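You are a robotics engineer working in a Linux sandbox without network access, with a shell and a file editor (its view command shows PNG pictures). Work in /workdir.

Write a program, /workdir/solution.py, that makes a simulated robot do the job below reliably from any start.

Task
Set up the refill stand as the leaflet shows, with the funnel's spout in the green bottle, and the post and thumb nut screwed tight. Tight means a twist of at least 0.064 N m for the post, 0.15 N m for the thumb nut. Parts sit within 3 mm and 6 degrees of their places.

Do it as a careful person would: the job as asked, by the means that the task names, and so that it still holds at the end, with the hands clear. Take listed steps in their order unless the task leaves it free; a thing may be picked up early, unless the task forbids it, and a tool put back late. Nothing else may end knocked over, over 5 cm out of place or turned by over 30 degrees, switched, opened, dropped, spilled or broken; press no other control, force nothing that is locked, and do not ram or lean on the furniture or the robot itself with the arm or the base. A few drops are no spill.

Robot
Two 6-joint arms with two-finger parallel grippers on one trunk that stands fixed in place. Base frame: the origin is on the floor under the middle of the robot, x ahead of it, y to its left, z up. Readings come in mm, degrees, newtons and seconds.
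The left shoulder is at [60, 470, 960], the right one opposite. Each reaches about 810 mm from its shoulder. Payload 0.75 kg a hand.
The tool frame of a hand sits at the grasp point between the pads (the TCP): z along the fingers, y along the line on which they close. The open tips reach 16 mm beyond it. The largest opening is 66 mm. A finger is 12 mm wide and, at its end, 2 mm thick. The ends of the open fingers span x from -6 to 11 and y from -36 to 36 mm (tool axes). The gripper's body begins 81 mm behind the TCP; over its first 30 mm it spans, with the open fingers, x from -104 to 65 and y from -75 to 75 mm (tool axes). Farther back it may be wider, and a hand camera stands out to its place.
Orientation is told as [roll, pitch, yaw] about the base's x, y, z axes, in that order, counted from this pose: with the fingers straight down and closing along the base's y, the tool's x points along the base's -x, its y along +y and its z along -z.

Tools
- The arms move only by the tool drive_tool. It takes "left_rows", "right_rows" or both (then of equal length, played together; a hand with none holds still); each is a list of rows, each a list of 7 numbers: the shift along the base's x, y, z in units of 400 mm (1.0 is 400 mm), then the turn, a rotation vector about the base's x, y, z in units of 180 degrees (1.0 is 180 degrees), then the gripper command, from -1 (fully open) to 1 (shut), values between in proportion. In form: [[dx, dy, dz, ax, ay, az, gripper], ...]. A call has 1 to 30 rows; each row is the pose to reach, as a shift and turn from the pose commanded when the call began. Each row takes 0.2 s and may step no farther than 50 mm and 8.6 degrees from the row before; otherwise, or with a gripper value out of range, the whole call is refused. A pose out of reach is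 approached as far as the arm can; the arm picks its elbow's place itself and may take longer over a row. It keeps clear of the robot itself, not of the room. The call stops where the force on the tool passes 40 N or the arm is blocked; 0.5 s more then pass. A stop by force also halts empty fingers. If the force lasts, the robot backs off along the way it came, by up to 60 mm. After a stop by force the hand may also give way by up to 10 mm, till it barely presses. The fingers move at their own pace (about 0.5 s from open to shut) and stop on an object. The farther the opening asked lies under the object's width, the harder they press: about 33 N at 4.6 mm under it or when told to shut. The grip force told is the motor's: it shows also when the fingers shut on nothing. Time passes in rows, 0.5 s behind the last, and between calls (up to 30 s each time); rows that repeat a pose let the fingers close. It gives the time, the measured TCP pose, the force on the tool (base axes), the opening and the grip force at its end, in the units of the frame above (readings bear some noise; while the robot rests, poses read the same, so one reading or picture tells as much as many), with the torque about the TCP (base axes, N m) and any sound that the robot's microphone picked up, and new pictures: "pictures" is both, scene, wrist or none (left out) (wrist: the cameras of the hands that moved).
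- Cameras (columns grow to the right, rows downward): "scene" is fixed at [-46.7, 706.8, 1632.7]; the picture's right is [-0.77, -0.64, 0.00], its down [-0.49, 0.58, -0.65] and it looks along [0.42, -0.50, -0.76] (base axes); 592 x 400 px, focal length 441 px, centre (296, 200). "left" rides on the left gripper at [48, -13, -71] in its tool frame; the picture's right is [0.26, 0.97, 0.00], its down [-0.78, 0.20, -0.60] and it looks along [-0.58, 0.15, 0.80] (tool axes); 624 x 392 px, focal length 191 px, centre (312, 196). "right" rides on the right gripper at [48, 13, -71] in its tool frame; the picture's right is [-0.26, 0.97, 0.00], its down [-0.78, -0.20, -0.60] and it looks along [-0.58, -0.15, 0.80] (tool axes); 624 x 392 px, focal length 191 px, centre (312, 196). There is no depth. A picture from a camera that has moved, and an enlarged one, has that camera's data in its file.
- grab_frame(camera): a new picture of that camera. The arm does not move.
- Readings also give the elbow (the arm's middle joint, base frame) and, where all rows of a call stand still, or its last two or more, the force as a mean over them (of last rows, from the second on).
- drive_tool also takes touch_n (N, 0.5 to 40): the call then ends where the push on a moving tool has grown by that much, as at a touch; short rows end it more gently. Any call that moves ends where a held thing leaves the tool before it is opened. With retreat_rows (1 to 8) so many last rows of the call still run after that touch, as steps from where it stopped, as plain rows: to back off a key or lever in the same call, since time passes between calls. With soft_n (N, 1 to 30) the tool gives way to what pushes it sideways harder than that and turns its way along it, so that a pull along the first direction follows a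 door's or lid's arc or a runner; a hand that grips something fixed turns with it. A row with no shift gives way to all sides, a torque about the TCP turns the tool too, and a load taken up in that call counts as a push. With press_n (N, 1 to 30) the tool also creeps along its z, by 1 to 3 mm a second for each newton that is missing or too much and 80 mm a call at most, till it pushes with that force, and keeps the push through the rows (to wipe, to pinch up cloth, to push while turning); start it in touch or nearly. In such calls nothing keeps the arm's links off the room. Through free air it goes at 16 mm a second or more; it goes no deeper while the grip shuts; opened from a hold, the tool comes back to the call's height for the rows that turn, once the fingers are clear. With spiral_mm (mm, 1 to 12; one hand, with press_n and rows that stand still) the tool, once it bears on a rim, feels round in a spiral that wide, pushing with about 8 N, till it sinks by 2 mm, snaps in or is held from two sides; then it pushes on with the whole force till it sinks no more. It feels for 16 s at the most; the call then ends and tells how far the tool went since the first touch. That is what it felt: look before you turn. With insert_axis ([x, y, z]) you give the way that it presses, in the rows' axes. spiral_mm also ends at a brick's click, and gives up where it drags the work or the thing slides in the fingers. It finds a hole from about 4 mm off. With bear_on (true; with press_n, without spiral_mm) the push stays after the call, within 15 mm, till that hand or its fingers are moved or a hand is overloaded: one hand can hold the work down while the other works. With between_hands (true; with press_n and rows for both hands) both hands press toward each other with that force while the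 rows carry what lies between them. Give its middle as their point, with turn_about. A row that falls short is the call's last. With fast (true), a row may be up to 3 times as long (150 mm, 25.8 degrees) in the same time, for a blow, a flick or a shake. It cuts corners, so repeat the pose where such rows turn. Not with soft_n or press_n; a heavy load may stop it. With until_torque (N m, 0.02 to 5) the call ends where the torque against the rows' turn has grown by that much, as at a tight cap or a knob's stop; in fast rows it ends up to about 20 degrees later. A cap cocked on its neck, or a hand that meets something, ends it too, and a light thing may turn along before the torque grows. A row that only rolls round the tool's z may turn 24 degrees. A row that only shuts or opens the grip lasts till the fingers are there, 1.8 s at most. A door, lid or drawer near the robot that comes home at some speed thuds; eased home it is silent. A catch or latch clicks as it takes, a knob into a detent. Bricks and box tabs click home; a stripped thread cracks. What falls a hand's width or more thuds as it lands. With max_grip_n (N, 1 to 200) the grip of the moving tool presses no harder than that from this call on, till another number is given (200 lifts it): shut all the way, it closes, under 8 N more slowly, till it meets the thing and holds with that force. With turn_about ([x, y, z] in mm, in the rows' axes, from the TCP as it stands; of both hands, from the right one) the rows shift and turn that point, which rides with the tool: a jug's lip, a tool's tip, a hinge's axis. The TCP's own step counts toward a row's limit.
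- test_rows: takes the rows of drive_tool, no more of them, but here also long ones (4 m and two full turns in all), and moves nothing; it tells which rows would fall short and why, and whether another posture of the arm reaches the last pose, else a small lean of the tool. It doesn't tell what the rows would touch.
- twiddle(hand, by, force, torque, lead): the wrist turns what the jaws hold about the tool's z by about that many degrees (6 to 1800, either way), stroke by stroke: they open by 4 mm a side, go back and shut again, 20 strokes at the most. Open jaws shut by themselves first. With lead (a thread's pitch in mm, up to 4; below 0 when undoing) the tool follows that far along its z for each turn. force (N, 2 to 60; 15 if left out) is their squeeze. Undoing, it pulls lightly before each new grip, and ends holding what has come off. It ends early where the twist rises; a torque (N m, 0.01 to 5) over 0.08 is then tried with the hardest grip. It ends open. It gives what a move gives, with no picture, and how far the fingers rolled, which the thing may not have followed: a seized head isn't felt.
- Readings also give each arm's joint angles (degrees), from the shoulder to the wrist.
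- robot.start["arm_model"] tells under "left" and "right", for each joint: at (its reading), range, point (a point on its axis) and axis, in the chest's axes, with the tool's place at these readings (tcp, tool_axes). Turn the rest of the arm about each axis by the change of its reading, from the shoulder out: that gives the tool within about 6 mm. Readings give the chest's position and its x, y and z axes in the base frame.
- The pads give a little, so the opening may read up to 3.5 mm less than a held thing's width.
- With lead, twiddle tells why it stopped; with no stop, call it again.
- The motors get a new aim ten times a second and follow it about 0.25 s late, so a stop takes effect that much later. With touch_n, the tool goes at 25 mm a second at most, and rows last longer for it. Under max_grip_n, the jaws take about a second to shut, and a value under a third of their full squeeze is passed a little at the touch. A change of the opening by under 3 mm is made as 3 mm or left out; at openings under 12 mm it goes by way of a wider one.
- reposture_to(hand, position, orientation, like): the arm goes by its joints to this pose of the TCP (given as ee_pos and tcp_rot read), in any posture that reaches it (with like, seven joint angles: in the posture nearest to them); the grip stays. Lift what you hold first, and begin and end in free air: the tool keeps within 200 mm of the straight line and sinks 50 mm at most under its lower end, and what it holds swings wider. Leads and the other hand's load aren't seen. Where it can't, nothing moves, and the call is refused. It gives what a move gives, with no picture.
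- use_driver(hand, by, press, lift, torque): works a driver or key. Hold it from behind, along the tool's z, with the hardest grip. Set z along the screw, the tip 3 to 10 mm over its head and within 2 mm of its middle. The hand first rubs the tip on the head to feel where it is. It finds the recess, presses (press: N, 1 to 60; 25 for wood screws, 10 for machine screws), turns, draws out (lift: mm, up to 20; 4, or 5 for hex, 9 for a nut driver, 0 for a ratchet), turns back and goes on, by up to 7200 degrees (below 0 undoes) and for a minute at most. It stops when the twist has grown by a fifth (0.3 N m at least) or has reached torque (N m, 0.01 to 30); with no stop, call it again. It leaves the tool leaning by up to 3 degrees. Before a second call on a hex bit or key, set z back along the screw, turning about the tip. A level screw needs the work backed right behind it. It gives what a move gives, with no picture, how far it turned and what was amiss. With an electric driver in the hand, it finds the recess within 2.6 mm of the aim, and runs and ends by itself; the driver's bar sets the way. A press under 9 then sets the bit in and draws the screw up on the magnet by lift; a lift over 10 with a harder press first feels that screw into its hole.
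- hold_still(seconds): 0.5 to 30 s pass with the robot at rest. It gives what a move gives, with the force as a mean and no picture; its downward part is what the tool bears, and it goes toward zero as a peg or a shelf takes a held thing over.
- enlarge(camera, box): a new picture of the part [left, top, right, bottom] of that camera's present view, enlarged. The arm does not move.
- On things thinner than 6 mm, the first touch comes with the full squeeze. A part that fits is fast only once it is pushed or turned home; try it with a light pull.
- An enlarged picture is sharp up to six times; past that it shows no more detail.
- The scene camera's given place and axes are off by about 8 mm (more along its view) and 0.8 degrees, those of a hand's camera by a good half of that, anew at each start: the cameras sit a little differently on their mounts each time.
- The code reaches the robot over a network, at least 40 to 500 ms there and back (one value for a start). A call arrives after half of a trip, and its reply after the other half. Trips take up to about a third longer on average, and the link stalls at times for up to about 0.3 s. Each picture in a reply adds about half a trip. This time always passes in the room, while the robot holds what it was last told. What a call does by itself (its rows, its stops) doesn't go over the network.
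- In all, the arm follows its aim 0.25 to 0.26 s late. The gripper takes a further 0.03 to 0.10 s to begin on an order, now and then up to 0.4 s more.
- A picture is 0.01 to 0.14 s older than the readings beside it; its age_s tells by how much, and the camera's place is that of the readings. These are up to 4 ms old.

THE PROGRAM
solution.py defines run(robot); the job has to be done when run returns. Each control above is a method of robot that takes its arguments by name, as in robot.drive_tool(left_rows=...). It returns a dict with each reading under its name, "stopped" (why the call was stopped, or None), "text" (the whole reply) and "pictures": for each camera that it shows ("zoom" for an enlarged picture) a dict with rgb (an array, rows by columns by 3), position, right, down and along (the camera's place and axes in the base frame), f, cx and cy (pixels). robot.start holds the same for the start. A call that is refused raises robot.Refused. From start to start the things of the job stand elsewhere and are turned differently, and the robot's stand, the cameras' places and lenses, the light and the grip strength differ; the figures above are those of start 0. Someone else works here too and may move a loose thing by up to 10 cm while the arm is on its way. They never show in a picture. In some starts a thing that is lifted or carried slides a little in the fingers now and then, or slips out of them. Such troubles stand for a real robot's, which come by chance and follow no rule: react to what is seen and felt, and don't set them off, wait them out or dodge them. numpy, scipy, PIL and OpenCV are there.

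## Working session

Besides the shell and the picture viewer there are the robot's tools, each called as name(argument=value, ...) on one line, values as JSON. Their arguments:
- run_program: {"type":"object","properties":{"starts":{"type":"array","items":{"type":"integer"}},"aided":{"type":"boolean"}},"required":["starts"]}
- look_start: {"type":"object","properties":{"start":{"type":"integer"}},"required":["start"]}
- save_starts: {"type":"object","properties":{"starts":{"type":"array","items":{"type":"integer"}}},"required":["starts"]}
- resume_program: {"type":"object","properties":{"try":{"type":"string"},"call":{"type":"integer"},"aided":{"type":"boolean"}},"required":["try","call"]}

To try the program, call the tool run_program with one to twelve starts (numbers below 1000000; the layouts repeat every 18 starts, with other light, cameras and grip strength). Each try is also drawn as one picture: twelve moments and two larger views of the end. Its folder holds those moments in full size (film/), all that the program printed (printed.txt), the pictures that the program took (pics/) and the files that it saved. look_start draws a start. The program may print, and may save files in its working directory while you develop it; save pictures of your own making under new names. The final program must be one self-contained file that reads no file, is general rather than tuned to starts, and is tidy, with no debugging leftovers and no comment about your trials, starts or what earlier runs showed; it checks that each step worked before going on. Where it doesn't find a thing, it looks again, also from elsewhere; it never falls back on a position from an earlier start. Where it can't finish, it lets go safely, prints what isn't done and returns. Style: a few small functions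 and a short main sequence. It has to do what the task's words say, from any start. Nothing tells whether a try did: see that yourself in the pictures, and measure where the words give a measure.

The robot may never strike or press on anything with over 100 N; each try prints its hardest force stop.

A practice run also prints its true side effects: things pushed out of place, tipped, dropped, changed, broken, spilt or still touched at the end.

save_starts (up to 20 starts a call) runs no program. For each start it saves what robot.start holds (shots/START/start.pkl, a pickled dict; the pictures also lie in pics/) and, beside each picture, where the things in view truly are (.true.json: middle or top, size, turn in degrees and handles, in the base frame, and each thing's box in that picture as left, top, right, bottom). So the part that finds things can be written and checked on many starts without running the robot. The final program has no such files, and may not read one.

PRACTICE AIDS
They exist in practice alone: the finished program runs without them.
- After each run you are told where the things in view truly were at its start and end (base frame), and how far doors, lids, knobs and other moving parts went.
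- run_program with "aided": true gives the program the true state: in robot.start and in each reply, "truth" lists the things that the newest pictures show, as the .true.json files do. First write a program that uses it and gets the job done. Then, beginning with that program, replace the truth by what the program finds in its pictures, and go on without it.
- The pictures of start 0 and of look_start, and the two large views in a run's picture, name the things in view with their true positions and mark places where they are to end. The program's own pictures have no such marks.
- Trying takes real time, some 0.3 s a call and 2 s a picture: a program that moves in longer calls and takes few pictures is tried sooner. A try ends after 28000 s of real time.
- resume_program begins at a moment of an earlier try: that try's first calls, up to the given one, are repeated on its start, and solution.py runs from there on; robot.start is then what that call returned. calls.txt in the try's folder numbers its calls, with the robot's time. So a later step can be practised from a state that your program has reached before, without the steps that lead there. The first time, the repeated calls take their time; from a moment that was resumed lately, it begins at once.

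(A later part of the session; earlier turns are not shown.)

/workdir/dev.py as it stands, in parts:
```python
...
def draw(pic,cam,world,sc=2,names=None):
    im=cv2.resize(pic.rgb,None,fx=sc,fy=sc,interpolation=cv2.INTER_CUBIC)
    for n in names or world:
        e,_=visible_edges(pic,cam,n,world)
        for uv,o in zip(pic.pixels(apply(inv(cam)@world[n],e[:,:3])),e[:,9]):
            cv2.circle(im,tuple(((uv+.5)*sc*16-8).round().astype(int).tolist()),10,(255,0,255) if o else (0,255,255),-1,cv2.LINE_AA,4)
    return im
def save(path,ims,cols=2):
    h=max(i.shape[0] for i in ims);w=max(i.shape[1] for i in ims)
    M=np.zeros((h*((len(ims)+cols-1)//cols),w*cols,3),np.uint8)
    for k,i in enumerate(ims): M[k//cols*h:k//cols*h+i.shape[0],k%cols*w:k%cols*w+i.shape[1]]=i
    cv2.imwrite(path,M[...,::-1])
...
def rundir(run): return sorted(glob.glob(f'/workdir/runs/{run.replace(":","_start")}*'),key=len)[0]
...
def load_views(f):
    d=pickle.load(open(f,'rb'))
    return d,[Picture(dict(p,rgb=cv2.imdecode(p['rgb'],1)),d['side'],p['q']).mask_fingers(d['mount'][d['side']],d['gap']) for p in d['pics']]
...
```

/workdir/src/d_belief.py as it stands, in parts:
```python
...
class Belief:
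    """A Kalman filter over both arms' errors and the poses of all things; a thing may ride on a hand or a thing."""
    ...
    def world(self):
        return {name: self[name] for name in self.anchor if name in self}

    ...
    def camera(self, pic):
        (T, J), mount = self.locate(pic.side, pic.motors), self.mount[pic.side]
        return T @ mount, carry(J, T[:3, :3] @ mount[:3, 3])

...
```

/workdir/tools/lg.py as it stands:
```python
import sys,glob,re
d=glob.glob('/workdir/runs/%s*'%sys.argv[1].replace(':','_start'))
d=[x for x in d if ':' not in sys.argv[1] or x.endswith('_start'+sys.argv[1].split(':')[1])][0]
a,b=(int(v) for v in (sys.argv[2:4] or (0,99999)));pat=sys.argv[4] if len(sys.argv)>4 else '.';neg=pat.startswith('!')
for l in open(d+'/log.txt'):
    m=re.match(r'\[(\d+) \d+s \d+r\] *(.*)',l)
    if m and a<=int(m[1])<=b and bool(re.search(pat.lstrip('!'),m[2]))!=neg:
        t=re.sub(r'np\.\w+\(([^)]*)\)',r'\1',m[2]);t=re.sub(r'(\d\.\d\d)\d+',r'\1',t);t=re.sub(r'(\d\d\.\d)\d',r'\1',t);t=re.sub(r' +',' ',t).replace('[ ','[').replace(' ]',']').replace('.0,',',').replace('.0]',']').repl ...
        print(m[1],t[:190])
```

```bash
cd /workdir && python3 tools/lg.py 023:41 0 9999 'STEP|TROU|STOP|SOUND|sits|plan|again|review|find|twist|awk' | cut -c1-190 | sed -n 12,100p
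```

```text
27 find sleeve [0.69 0.68 0.66 0.51] 0.83
27 find ring arm [0.68 0.68 0.67 0.64] 0.74
27 find thumb nut [0.75 0.43 0.4 0.29] 0.73
33 find post [] 0.65
34 STEP position foot
34 awkward 0.00
35 STEP mount post
35 sits post [-143.1 -8.42 -11.7] 1.52 167.5
35 plan post (5.62, 'right') 0.00 12 None
40 again post 0.60
77 sits post [-1.19 -0.73 -1.59] 0.47 -169.5
78 STEP screw post
146 twist [0.12 0.14]
151 sits post [-0.09 -0.2 -0.01] 0.17 -0.00
152 STEP mount sleeve
152 sits sleeve [-239.1 8.71 -9.82] 0.34 -92.7
152 plan sleeve (5.56, 'right') 0.00 22 None
208 sits sleeve [-0.74 -0.15 -0.25] 0.12 -113.4
209 STEP mount cup
209 sits cup [312.5 56.1 -3.92] 0.59 -94.9
209 plan cup (23.5, 'right') 45.0 58 None
269 sits cup [0.54 1.18 -0.04] 0.51 134.9
270 STEP mount bottle
270 sits bottle [-260.7 -195.6 6.14] 90.0 -54.9
270 plan bottle (11.5, 'left') 60.0 38 None
316 sits bottle [0.72 -0.87 -1.05] 2.71 99.4
317 STEP mount ring arm
317 sits ring arm [-218.0 169.6 -126.9] 4.21 177.7
317 plan ring arm (6.35, 'right') 10.0 28 None
369 again ring arm 0.83
392 sits ring arm [-1.03 0.87 0.9] 0.91 -0.25
393 STEP mount thumb nut
393 sits thumb nut [-169.5 80. -166] 0.18 -112.1
393 plan thumb nut (10.7, 'right') 0.00 28 None
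432 sits thumb nut [-0.59 0.94 1.92] 1.16 -147.9
433 STEP screw thumb nut
616 twist [0.01 0.09 0.09 0.09 0.18 0.25 0.22 0.25 0.27]
627 sits thumb nut [-0.55 0.96 0.72] 0.53 0.00
628 STEP mount funnel
628 sits funnel [147.5 -60.1 -86.9] 75.1 -83.9
628 plan funnel (24.2, 'right') 75.0 58 None
633 again funnel 0.76
667 sits funnel [-0.3 0.28 -0.9] 1.11 -104.4
668 STEP mount strainer
668 sits strainer [-127.1 85.4 -163] 12.2 -0.72
668 plan strainer (15.3, 'right') 0.00 58 None
709 sits strainer [0.3 -0.5 0.58] 1.16 156.9
710 STEP mount lid
710 sits lid [140.8 -156.1 -176.5] 0.22 -141.2
710 plan lid (13.8, 'right') 20.0 18 None
751 sits lid [-0.42 -0.55 0.72] 0.76 -45.0
752 STEP inspect stand
762 review lid {funnelB:.74 postB:.78 foot:.80 cup:.80 bottle:.80 strainer:.82 funnel:.62 lid:.67 sleeve:.81 ringarm:.78 thumbnut:.61 post:.78}
762 find lid [] 0.68
762 sits cup [0.01 1.41 -0.12] 1.74 134.1
762 sits bottle [0.61 0.89 0.83] 1.70 100.8
762 sits strainer [-0.19 -0.43 2.21] 2.06 158.4
762 sits funnel [-0.35 0.51 -2.59] 1.30 -102.7
762 sits lid [0.51 -0.09 -0.61] 1.16 -0.68
762 TROUBLE ('the lid is out of its seat',)
766 STEP mount lid
766 sits lid [0.51 -0.09 -0.61] 1.16 -0.68
767 STEP inspect stand
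776 review lid {funnelB:.74 postB:.78 foot:.81 cup:.79 bottle:.78 strainer:.82 funnel:.60 sleeve:.81 ringarm:.76 thumbnut:.58 post:.78 lid:.67}
776 find lid [0.31 0.3 0.3 0.29] 0.67
776 sits cup [0.22 0.99 -0.35] 2.53 134.1
776 sits bottle [0.4 0.34 1.5] 2.06 100.8
776 sits strainer [-0.59 -0.85 3.04] 1.98 158.3
776 sits funnel [-1.36 1.66 -3.8] 2.64 -102.7
776 sits lid [0.58 -0.27 -0.63] 2.23 -0.11
776 TROUBLE ('the strainer is out of its seat',)
780 STEP mount strainer
780 sits strainer [-0.59 -0.85 3.04] 1.98 158.3
780 plan strainer (15.3, 'right') 0.00 58 None
796 again strainer 0.45
800 again strainer 0.54
804 again strainer 0.61
821 again strainer 0.58
840 sits strainer [2.1 -0.3 2.4] 4.72 141.9
841 STEP mount lid
841 sits lid [0.65 0.28 -0.64] 3.11 16.6
842 STEP inspect stand
851 review lid {funnelB:.73 postB:.78 foot:.82 cup:.82 bottle:.79 strainer:.80 funnel:.62 sleeve:.82 ringarm:.77 thumbnut:.61 post:.79 lid:.68}
851 sits cup [0.55 0.44 2.06] 4.73 133.5
851 sits bottle [1.08 -0.04 0.12] 4.22 101.5
851 sits strainer [1.35 -0.65 3.12] 3.73 141.9
851 sits funnel [0.32 2.41 -3.24] 2.23 -104.0
851 sits lid [-0.14 0.39 -1.14] 2.46 16.6
851 TROUBLE ('the strainer is out of its seat',)
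```

```bash
cd /workdir && ls runs/023_start49/views*; cat > t25.py <<'E'
from dev import *
run=sys.argv[1];fs=sorted(glob.glob(rundir(run)+'/views*.pkl'));st=pickle.load(open(sorted(glob.glob(rundir(run)+'/state*.pkl'))[0],'rb'))
B=Belief();B.__dict__.update(st['belief']);ims=[]
for f in fs:
    if int(f[-8:-4])>st['call']: break
    d,pics=load_views(f)
    if d['side']==sys.argv[2]:
        for p in pics: ims.append(draw(p,B.camera(p)[0],B.world(),1))
save('v/a.png',ims[:6],2)
E
python3 t25.py 023:49 left
```

```text
runs/023_start49/views0014.pkl
runs/023_start49/views0027.pkl
runs/023_start49/views0034.pkl
runs/023_start49/views0041.pkl
runs/023_start49/views0066.pkl
runs/023_start49/views0090.pkl
runs/023_start49/views0114.pkl
runs/023_start49/views0139.pkl
runs/023_start49/views0164.pkl
runs/023_start49/views0189.pkl
runs/023_start49/views0214.pkl
```

View /workdir/v/a.png

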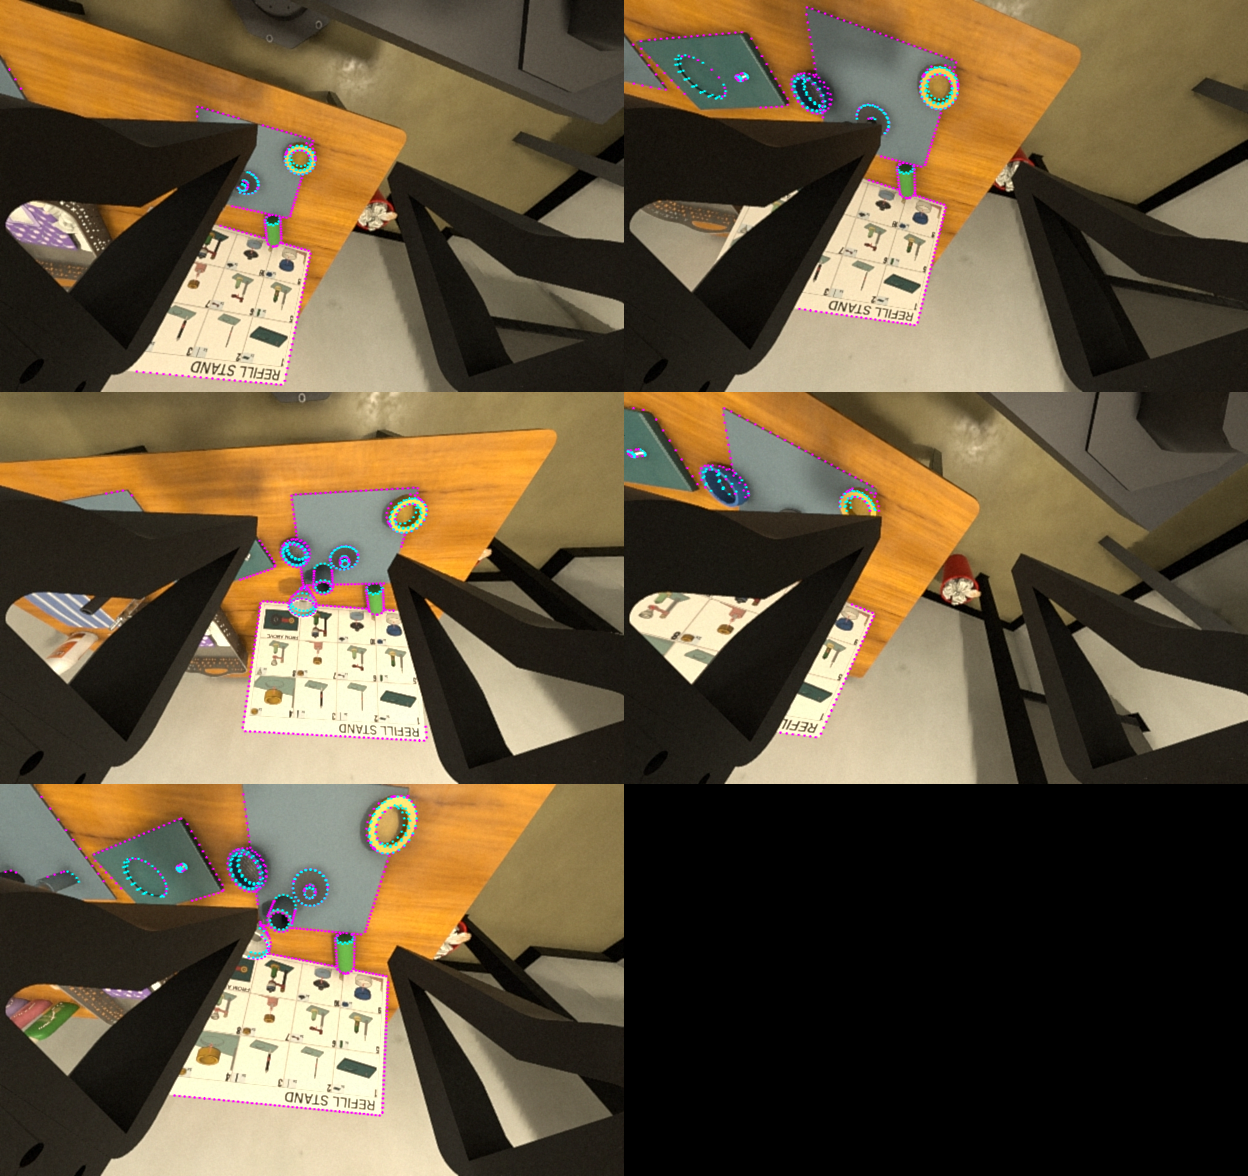

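```bash
cd /workdir && wc -l src/*.py && cat src/h_job.py
```

```text
  152 src/a_kin.py
   70 src/b_shapes.py
  181 src/c_vision.py
  186 src/d_belief.py
  197 src/e_arm.py
  180 src/f_find.py
  251 src/g_plan.py
   91 src/g_push.py
  489 src/h_job.py
 1797 total
# ---------------------------------------------------------------- the job

class Seat(collections.namedtuple('Seat', 'mate local drop')):
    """A place on another thing, and how far a part sinks into it from the first touch."""

    def pose(self, belief):
        return belief[self.mate] @ self.local

    def raised(self, height):
        return Seat(self.mate, shift(self.local, height * UP), self.drop - height)


SEATS = {name: Seat(mate, pose([x, 0, z]), drop) for name, mate, x, z, drop in [
    ('post', 'foot', STUD, 16, 14), ('sleeve', 'foot', STUD, 16, 166), ('cup', 'foot', RECESS, 10.5, 6),
    ('bottle', 'cup', 0, 4, 20), ('ring arm', 'foot', STUD, 134, 48), ('thumb nut', 'foot', STUD, 164, 18),
    ('funnel', 'ring arm', RECESS - STUD, -39.7, 50), ('strainer', 'funnel', 0, 73.7, 10),
    ('lid', 'strainer', 0, 13.6, 7)]}
HOLDERS = {'post': Seat('post board', pose([-45, 65, BOARD]), 45), 'funnel': Seat('funnel board', pose([55, 60, 14]), 48)}
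# For each threaded part: the length of its thread, and the twists, in N m, that it is given and that must be felt.
THREADS = {'post': (4, 0.14, 0.09), 'thumb nut': (7, 0.26, 0.21)}
STEPS = [('survey', 'table'), ('position', 'foot'),
         *((verb, name) for name in SEATS for verb in ('mount', 'screw')[:1 + (name in THREADS)]), ('inspect', 'stand')]
OWN = {'right': ['post board', 'foot', 'post', 'sleeve', 'ring arm', 'thumb nut'],
       'left': ['funnel board', 'leaflet', 'cup', 'bottle', 'strainer', 'funnel', 'lid']}
VIEWS = {'right': [(260, -300, 0, 0), (330, -310, 0, 12), (290, -130, 20, 8), (250, -400, -15, 5), (400, -200, 10, 10)],
         'left': [(260, 200, 0, 0), (330, 210, 0, 12), (290, 70, -20, 8), (250, 300, 15, 5), (400, 130, -10, 10)]}


def parking(side):
    return pose([240, 0.95 * SHOULDER[side][1], 1070], aim(0))


def overview(side):
    return [pose([x, y, 1040], aim(azimuth, tilt)) for x, y, azimuth, tilt in VIEWS[side]]


def first_seat(name):
    """Where a part is set: a threaded one on the start of its thread."""
    return SEATS[name].raised(THREADS.get(name, [0])[0])


class Job:
    def __init__(self, robot):
        self.belief, self.done = Belief(), set()
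        self.arms = {side: Arm(robot, self.belief, side) for side in SIDES}

    def todo(self):
        return [step for step in STEPS if step not in self.done]

    def holder(self):
        return next((arm for arm in self.arms.values() if arm.held), None)

    def away(self):
        """The arms that are not parked."""
        return [arm for arm in self.arms.values() if norm(arm.tool[:3, 3] - parking(arm.side)[:3, 3]) > 60]

    def use(self, side):
        """Gives an arm, with the other one out of its way."""
        for arm in self.away():
            if arm.side != side:
                arm.travel(parking(arm.side))
        return self.arms.get(side)

    # ---- looking

    def views(self, side, poses):
        arm, pics = self.use(side), []
        arm.fingers(66)
        for T in poses:
            arm.travel(T)
            arm.calibrate()
            pics += arm.pictures()
        return pics

    def survey(self, _):
        belief, pics = self.belief, {}
        belief.anchor.clear()
        for side in SIDES:
            pics[side], board = self.views(side, overview(side)[:3]), OWN[side][0]
            if not find(belief, pics[side][:2], board):
                pics[side] += self.views(side, overview(side)[3:])
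                if not find(belief, pics[side], board):
                    raise Trouble('the %s is not found' % board)
            observe(belief, pics[side][2:], [board])
        find(belief, pics['right'], 'foot')
        for side in SIDES:
            observe(belief, pics[side], list(belief.anchor))
        for side in SIDES:
            unsure = [name for name in OWN[side] if name not in belief
                      and find(belief, pics[side], name, self.hints(name)) < SURE + 0.03]
            pics[side] += self.views(side, overview(side)[3:]) if unsure else []
            for name in unsure:
                find(belief, pics[side], name, self.hints(name))

    def hints(self, name):
        """The seats in which a part may be sitting."""
        due = name in SEATS and (('mount', name) in self.done or self.todo()[0][1] == name)
        return [seat.pose(self.belief) for seat in (HOLDERS.get(name), due and first_seat(name))
                if seat and seat.mate in self.belief]

    def captive(self, name):
        return ('screw' if name in THREADS else 'mount', name) in self.done and name in OWN['right']

    def refind(self, pics, name, surely_gone):
        """Finds a thing anew, and reopens the step that its new place undoes."""
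        belief = self.belief
        before, was = belief.state(), [belief[name]] if name in belief else []
        if self.captive(name):
            score, state = search(belief, pics, name, [.5, .5, 2, 1, 1, 12])
            belief.restore(state if score > SURE else before)
        elif find(belief, pics, name, was + self.hints(name), fallen=True) < SURE and not surely_gone:
            belief.restore(before)
        elif name == 'foot' and ('screw', 'thumb nut') not in self.done:
            if not was or name not in belief or np.abs(between(was[0], belief[name])).max() > 10:
                self.done.discard(('position', 'foot'))
        elif ('mount', name) in self.done:
            self.done.discard(('mount', name))

    def review(self, name):
        """Looks round where a thing was, then from afar, and finds anew whatever is not where it was."""
        belief, busy = self.belief, self.holder()
        place = middle(belief, name if name in belief else OWN['right' if name in OWN['right'] else 'left'][0])
        sides = sorted((s for s in SIDES if not self.arms[s].held), key=lambda s: norm(place - SHOULDER[s]))
        for side, poses in [(sides[0], plan_views(belief, sides[0], place))] + [(s, overview(s)) for s in sides]:
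            pics = self.views(side, poses)
            belief.age(side)
            for n in filter(belief.__contains__, (*BOARDS, 'foot')):
                belief.loosen(n, [1.5, 1.5, 0, 0, 0, 1])
            scores = observe(belief, pics, [n for n in belief.anchor if n != 'leaflet'])
            note('review', name, scores)
            for n in ('foot', *BOARDS, *SEATS):
                if scores.get(n, n != name) < (SURE + 0.06 if n == name else LIKE) and n != (busy and busy.held):
                    self.refind(pics, n, n == name and scores.get(n, 0) < LIKE and n not in BOARDS)
            if name in belief and 'foot' in belief:
                return
        raise Trouble('the %s is not found' % name, name)

    def inspect(self, _):
        """Looks the finished stand over, and reopens the step of any part that is out of its seat."""
        for name in OWN['left'][2:]:
            self.belief.loosen(name, [1, 1, 1.5, 1.5, 1.5, 0])
        self.review('lid')
        self.done -= {('mount', name) for name in OWN['left'][2:] if not self.sits(name, SEATS[name])}
        if len(self.todo()) > 1:
            raise Trouble('the %s is out of its seat' % self.todo()[0][1])

    def see(self, arm, name, place=None):
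        """Looks, and insists that the thing and the foot are about where they are believed to be."""
        belief = self.belief
        if arm.held:
            belief.loosen(arm.held, [1, .3, 1, .5, 2, .5])
        size = 8 + norm(np.ptp(SKIN[name], axis=0)) / 2.4
        scores = arm.look((middle(belief, name), size) if place is None else (place, 45))
        for n in {name: 0, 'foot': 0} if place is not None else [name]:
            score = scores.get(n, n != name)
            if score < SURE:
                spread = [5, 1, 5, 2, 9, 2] if n == arm.held else [7, 7, 2, 2, 2, 5] if n in SEATS else [7, 7, 0, 0, 0, 5]
                again, state = search(belief, arm.pics, n, spread)
                note('again', n, again)
                if again > max(SURE, score + 0.06):
                    belief.restore(state)
                elif score < LIKE and not (n == arm.held and arm.holds()):
                    raise Trouble('the %s is not where it was' % n, n)

    def offset(self, name, seat):
        """A part's pose in the frame of a seat."""
        return inv(seat.pose(self.belief)) @ self.belief[name]

    def sits(self, name, seat):
        T = self.offset(name, seat)
        note('sits', name, T[:3, 3], angle(T[:3, 2], UP), bearing(T[:, 0]))
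        beside, above, lean = (5, 4.5, 10) if name in OWN['right'] else (3, 3, 5)
        return norm(T[:2, 3]) < beside and -8 < T[2, 3] < above and angle(T[:3, 2], UP) < lean

    # ---- the foot

    def push(self, flank, length):
        """Pushes the foot with the shut fingers; false if no hand can get there."""
        belief, (place, direction) = self.belief, FLANKS[flank]
        plan = plan_push(belief, place, direction, length)
        if not plan:
            return False
        arm, start = self.use(plan.side), plan.grasp
        arm.fingers(0)
        arm.travel(shift(belief['foot'] @ start, 45 * UP))
        for height in (20, 0):
            self.see(arm, 'foot')
            arm.reach(shift(belief['foot'] @ start, height * UP), 2)
        foot = belief['foot']
        gone = arm.shove(foot @ start, foot[:3, :3] @ direction, STANDOFF + length) - STANDOFF
        arm.line(shift(arm.tool, 55 * UP), mm=15)
        belief.move('foot', foot @ pushed(place, direction, max(gone, 0)))
        note('pushed', flank, length, gone, belief['foot'][:3, 3], bearing(belief['foot'][:, 0]))
        belief.loosen('foot', [6, 6, .1, .1, .1, 5])
        self.see(arm, 'foot')
        note('   seen', belief['foot'][:3, 3], bearing(belief['foot'][:, 0]))
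        return gone > 3

    def position(self, _):
        """Frees the foot of parts that touch it, and brings it to where both hands can work on it."""
        belief, barred = self.belief, []
        for name in loose_parts(belief):
            if foot_gaps(belief['foot'], shadow(belief, [name])).min() < 8:
                self.set_aside(name)
        for _ in range(30):
            series = push_series(belief, barred)
            if not series:
                break
            barred = [] if self.push(*series[0]) else barred + [series[0][0]]
        note('awkward', awkwardness(belief['foot']))

    # ---- moving parts

    def approach(self, arm, name, grasp, width, extra=()):
        """Brings the open fingers round a thing, looking twice on the way."""
        arm.fingers(opening(width))
        arm.travel(backed(self.belief[name] @ grasp, 50), extra)
        for back in (22, 0):
            self.see(arm, name)
            arm.reach(backed(self.belief[name] @ grasp, back), 1.2)

    def grasp(self, arm, name, plan):
        self.approach(arm, name, plan.grasp, plan.width)
        T, arm.width = self.belief[name], plan.width
        arm.squeeze(GRIP)
        if not arm.holds():
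            raise Trouble('the %s is not gripped' % name, name)
        off = (inv(arm.tool) @ T @ plan.grasp)[1, 3]
        self.belief.put(name, shift(T, -off * arm.tool[:3, 1]), [2, 1, 1.5, 2, 3, 2], arm.side)
        arm.held, arm.source = name, arm.tool

    def pick(self, name, plan):
        """Gives the arm of the plan with the part in its hand, lifted clear or taken over from the other hand."""
        note('plan', name, plan[:2], angle(plan.grasp[:3, 2], -UP), plan.width, plan.giver and 'relay')
        if plan.giver:
            giver, arm = self.pick(name, plan.giver), self.arms[plan.side]
            giver.travel(plan.meeting)
            self.see(giver, name)
            self.grasp(arm, name, plan)
            giver.let_go()
            giver.travel(parking(giver.side), [apply(self.belief[name], SKIN[name])])
        else:
            arm = self.use(plan.side)
            self.grasp(arm, name, plan)
            arm.must(arm.line(shift(arm.tool, rise(name) * UP), mm=10))
        self.see(arm, name)
        note('in hand', (inv(arm.tool) @ self.belief[name])[:3, 3], (inv(arm.tool) @ self.belief[name])[:3, 2], arm.gap)
        return arm

    def over(self, arm, seat, height):
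        """The tool's pose that has the held part upright at this height over a seat."""
        T = self.offset(arm.held, seat)
        R = np.eye(3) if arm.held == 'ring arm' else swing(T[:3, 2], UP) @ T[:3, :3]
        return seat.pose(self.belief) @ pose(height * UP, R) @ inv(self.belief[arm.held]) @ arm.tool

    def insert(self, arm, seat):
        """Lines the held part up over a seat and lowers it; where it stops short, lifts it a little and tries anew."""
        belief, name, tool = self.belief, arm.held, plan_place(arm, seat)

        def height():
            return self.offset(name, seat)[2, 3]

        def look():
            self.see(arm, name, apply(seat.pose(belief), seat.drop * UP))

        if tool is None:
            raise Trouble('the %s cannot be set down as it is held' % name)
        arm.travel(seat.raised(seat.drop + 22).pose(belief) @ tool)
        look()
        for _ in range(5):
            level = min(height(), seat.drop)
            arm.must(arm.line(self.over(arm, seat, level + 7), mm=6, free=level == seat.drop))
            look()
            miss = arm.settle((inv(arm.tool) @ belief[name])[:3, 3], apply(seat.pose(belief), (level + 3) * UP))
            note('lined up', miss, self.offset(name, seat)[:3, 3], angle(self.offset(name, seat)[:3, 2], UP))
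            last = np.inf
            while 0.5 < height() < last - 1.2:
                last = height()
                target = apply(seat.pose(belief), max(last - 14, -7) * UP)
                arm.must(arm.line(shift(arm.tool, target - belief[name][:3, 3]), mm=7, free=False))
                note('down', self.offset(name, seat)[:3, 3], arm.reply[arm.side + '_force'])
            belief.loosen(name, np.ones(6))
            belief.loosen('foot', [.7, .7, 0, 0, 0, .5])
            look()
            note('seen', self.offset(name, seat)[:3, 3], angle(self.offset(name, seat)[:3, 2], UP))
            if height() < max(2.5, min(5, seat.drop / 3)):
                return
        raise Trouble('the %s does not go in' % name)

    def release(self, arm, parent=None):
        name, T = arm.held, self.belief[arm.held]
        self.belief.put(name, T, [1.5, 1.5, 2, 1.5, 1.5, 2], parent)
        arm.ease()
        arm.let_go()
        self.see(arm, name)

    def spots(self, name):
        """Free seats on the table and the boards, the handiest first."""
        belief, out = self.belief, [HOLDERS[name]] if name in HOLDERS else []
        places = grid((max(240, shadow(belief, BOARDS)[:, 0].min()), 480), (-350, 350), 15)
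        rim = places[:, None] + [rz(a)[:, 0] * (np.abs(SKIN[name][:, 0]).max() + 10) for a in range(0, 360, 30)]
        places[:, 2] = floor_at(belief, places)
        tubes = [seat.pose(belief)[:3, 3] for seat in HOLDERS.values()]
        others = np.vstack([shadow(belief, [n for n in belief.anchor if n not in (name, *BOARDS)]), *tubes])
        room = cKDTree(others[:, :2]).query(places[:, :2])[0] - np.abs(SKIN[name][:, 0]).max()
        score = np.minimum(room, 70) - norm(places - belief[name][:3, 3], axis=1) / 12
        score[(np.ptp(floor_at(belief, rim), axis=1) > 0) | (room < 15)] = -np.inf
        while len(out) < 6 and score.max() > -np.inf and name not in HOLDERS:
            place = places[score.argmax()]
            out += [Seat('post board', inv(belief['post board']) @ pose(place, rz(yaw)), 3)
                    for yaw in range(0, 360, 90 if name == 'ring arm' else 360)]
            score[norm(places - place, axis=1) < 60] = -np.inf
        return out

    def set_aside(self, name, planners=(plan_move, plan_relay), then=None):
        """Stands a part upright on a free spot, from which it can be brought to the seat then; false if it can't."""
        belief = self.belief
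        for planner, spot in itertools.product(planners, self.spots(name)):
            plan = planner(belief, name, belief[name], spot)
            note('aside', spot.pose(belief)[:3, 3], plan and plan[:2])
            if plan and (then is None or plan_move(belief, name, spot.pose(belief), then)):
                arm = self.pick(name, plan)
                self.insert(arm, spot)
                self.release(arm)
                return True
        return False

    def fetch(self, name, seat):
        """Gives an arm that holds the part so that it can go into the seat."""
        belief = self.belief
        for planner in plan_move, plan_relay:
            plan = planner(belief, name, belief[name], seat)
            if not plan and self.set_aside(name, [planner], seat):
                plan = plan_move(belief, name, belief[name], seat)
            if plan:
                return self.pick(name, plan)
        raise Trouble('no hand can bring the %s to its place' % name, name)

    def mount(self, name):
        seat = first_seat(name)
        if self.holder() or not self.sits(name, seat):
            arm = self.holder() or self.fetch(name, seat)
            self.insert(self.use(arm.side), seat)
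            self.release(arm, 'foot')
            if not self.sits(name, seat):
                raise Trouble('the %s does not sit right' % name, name)
        self.belief.put(name, self.belief[name], [.5, .5, .5, .5, .5, 1], 'foot')

    # ---- screwing

    def ring_miss(self):
        """How far the ring is beside the line from the post to the recess."""
        return apply(self.offset('ring arm', SEATS['ring arm']), [RECESS - STUD, 0, 0])[1]

    def centre_ring(self, helper):
        belief = self.belief
        belief.loosen('ring arm', [0, 0, .1, .5, .5, 1.5])
        helper.look((apply(belief['foot'], [RECESS, 0, 110]), 55))
        note('ring miss', self.ring_miss())
        if abs(self.ring_miss()) > 0.8:
            helper.settle(np.zeros(3), helper.tool[:3, 3] - self.ring_miss() * belief['foot'][:3, 1], 0.6, 3)

    def regrip(self, arm, name, roll, left, helper):
        """Opens, turns the wrist back, and grips again right on the axis, with left mm of thread to go."""
        belief, (height, width) = self.belief, GRIPS[name][0]
        arm.fingers(width + 14)
        arm.roll(roll)
        belief.loosen('foot', [2, 2, .05, .05, .05, 1.5])
        belief.loosen(name, [0, 0, 1 if helper else 0.2, 0, 0, 0])
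        if helper:
            self.centre_ring(helper)
        self.see(arm, 'foot', apply(SEATS[name].pose(belief), height * UP))
        miss = arm.settle(8 * UP, apply(SEATS[name].pose(belief), (height + left + 0.5) * UP), 0.6, 4)
        note('regrip', miss, self.offset(name, SEATS[name])[:3, 3])
        if abs(arm.squeeze(200) - width + 1) > 2.5:
            raise Trouble('the %s is not gripped' % name, name)

    def screw(self, name):
        belief, seat, (length, twist, enough) = self.belief, SEATS[name], THREADS[name]
        arm, helper, (height, width) = self.use('right'), self.arms['left'] if name != 'post' else None, GRIPS[name][0]
        left = np.clip(self.offset(name, seat)[2, 3], 0, length) if helper else length
        belief.put(name, seat.raised(left).pose(belief), [.3, .3, 1, .5, .5, 1], 'foot')
        self.approach(arm, name, plan_twist(belief, arm.side, name), width)
        if helper:
            self.approach(helper, 'ring arm', plan_steady(belief, helper.side), 46, [apply(belief['post'], SWEEP)])
            if abs(helper.squeeze(8) - 45) > 4:
                raise Trouble('the ring is not gripped', 'ring arm')
        home = seat.pose(belief)[:3, 3]
        for _ in range(length + 5):
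            self.regrip(arm, name, -150, left, helper)
            creep = (seat.pose(belief)[:3, 3] - home) * [1, 1, 0]
            free = arm.roll(150, -UP - creep * min(0.6, 4 / (norm(creep) + 1e-6)), until_torque=0.4 * twist)
            note('stroke', free, arm.q[5], creep, arm.reply['right_moment'])
            if not free:
                break
            belief.move(name, shift(belief[name], -min(left, 1) * UP))
            left = max(0, left - 1)
        self.regrip(arm, name, -30, 0, helper)
        reached = arm.tighten(twist)
        arm.fingers(opening(width))
        belief.loosen('foot', [2, 2, .05, .05, .05, 1.5])
        if helper:
            helper.let_go(66)
            belief.loosen('ring arm', [0, 0, .1, .5, .5, 1.5])
            self.see(helper, 'ring arm')
            helper.travel(parking(helper.side), [apply(belief['post'], SWEEP)])
            note('ring miss', self.ring_miss())
        else:
            belief.put(name, seat.pose(belief), [.3, .3, .3, .3, .3, 1], 'foot')
        arm.line(backed(arm.tool, 50), mm=12)
        self.see(arm, 'foot')
        if reached < enough or not self.sits(name, seat):
            raise Trouble('the %s is not tight' % name)

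    # ---- coping

    def free_hands(self):
        """Draws the hands back and lifts what they hold clear; gives the name of a part that has left the fingers."""
        belief, dropped = self.belief, None
        for arm in self.arms.values():
            arm.pause()
            if arm.held and not arm.holds():
                dropped, T = arm.held, belief[arm.held]
                belief.put(dropped, pose([T[0, 3], T[1, 3], TABLE + BOARD]), [2, 2, 2, 2, 2, 2])
                arm.held = None
        for arm in self.away():
            if not arm.held:
                arm.let_go(min(66, max(arm.gap + 16, opening(arm.width))))
        arm = self.holder()
        if arm:
            scene, T = Scene(belief, arm.held), belief[arm.held]
            lift = next((h for h in range(0, 200, 10) if scene.thing(arm.held, shift(T, h * UP)) > 10), 15)
            arm.must(arm.line(shift(arm.tool, lift * UP), mm=8, free=False))
        return dropped

    def unload(self):
        """Sets a held part down on a free spot, or else back where it was taken."""
        arm = self.holder() and self.use(self.holder().side)
        if arm:
            spot = next((spot for spot in self.spots(arm.held) if plan_place(arm, spot) is not None), None)
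            if spot:
                self.insert(arm, spot)
            else:
                arm.travel(shift(arm.source, rise(arm.held) * UP))
                arm.line(arm.source, mm=8, free=False)
            self.release(arm)

    def recover(self, lost, failures):
        """Gets the hands out of a trouble and looks again at the thing that it was about."""
        lost, arm = self.free_hands() or lost, self.holder()
        if arm and (failures > 1 or lost != arm.held):
            self.unload()
        if lost in SHAPES and not self.holder():
            self.review(lost)

    def work(self):
        """Takes the steps in their order. After a trouble it looks again and goes on with the first step not done."""
        failures, lost = collections.Counter(), None
        while self.todo() and failures[self.todo()[0]] < 8:
            verb, name = step = self.todo()[0]
            try:
                if lost:
                    self.recover(lost, failures[step])
                    lost = None
                else:
                    note('STEP', *step)
                    getattr(self, verb)(name)
                    self.done.add(step)
            except Trouble as trouble:
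                print('Trying again: %s.' % trouble.args[0])
                note('TROUBLE', trouble.args)
                lost = trouble.args[1] if len(trouble.args) > 1 else lost or name
                failures[step] += 1

    def finish(self):
        """Empties and parks the hands."""
        for _ in range(3):
            with contextlib.suppress(Trouble):
                if self.todo():
                    self.free_hands()
                    self.unload()
                return self.use(None)


def run(robot):
    job = Job(robot)
    job.work()
    job.finish()
    print('Not done: %s.' % ', '.join('%s the %s' % step for step in job.todo()) if job.todo() else 'The stand is set up.')
```

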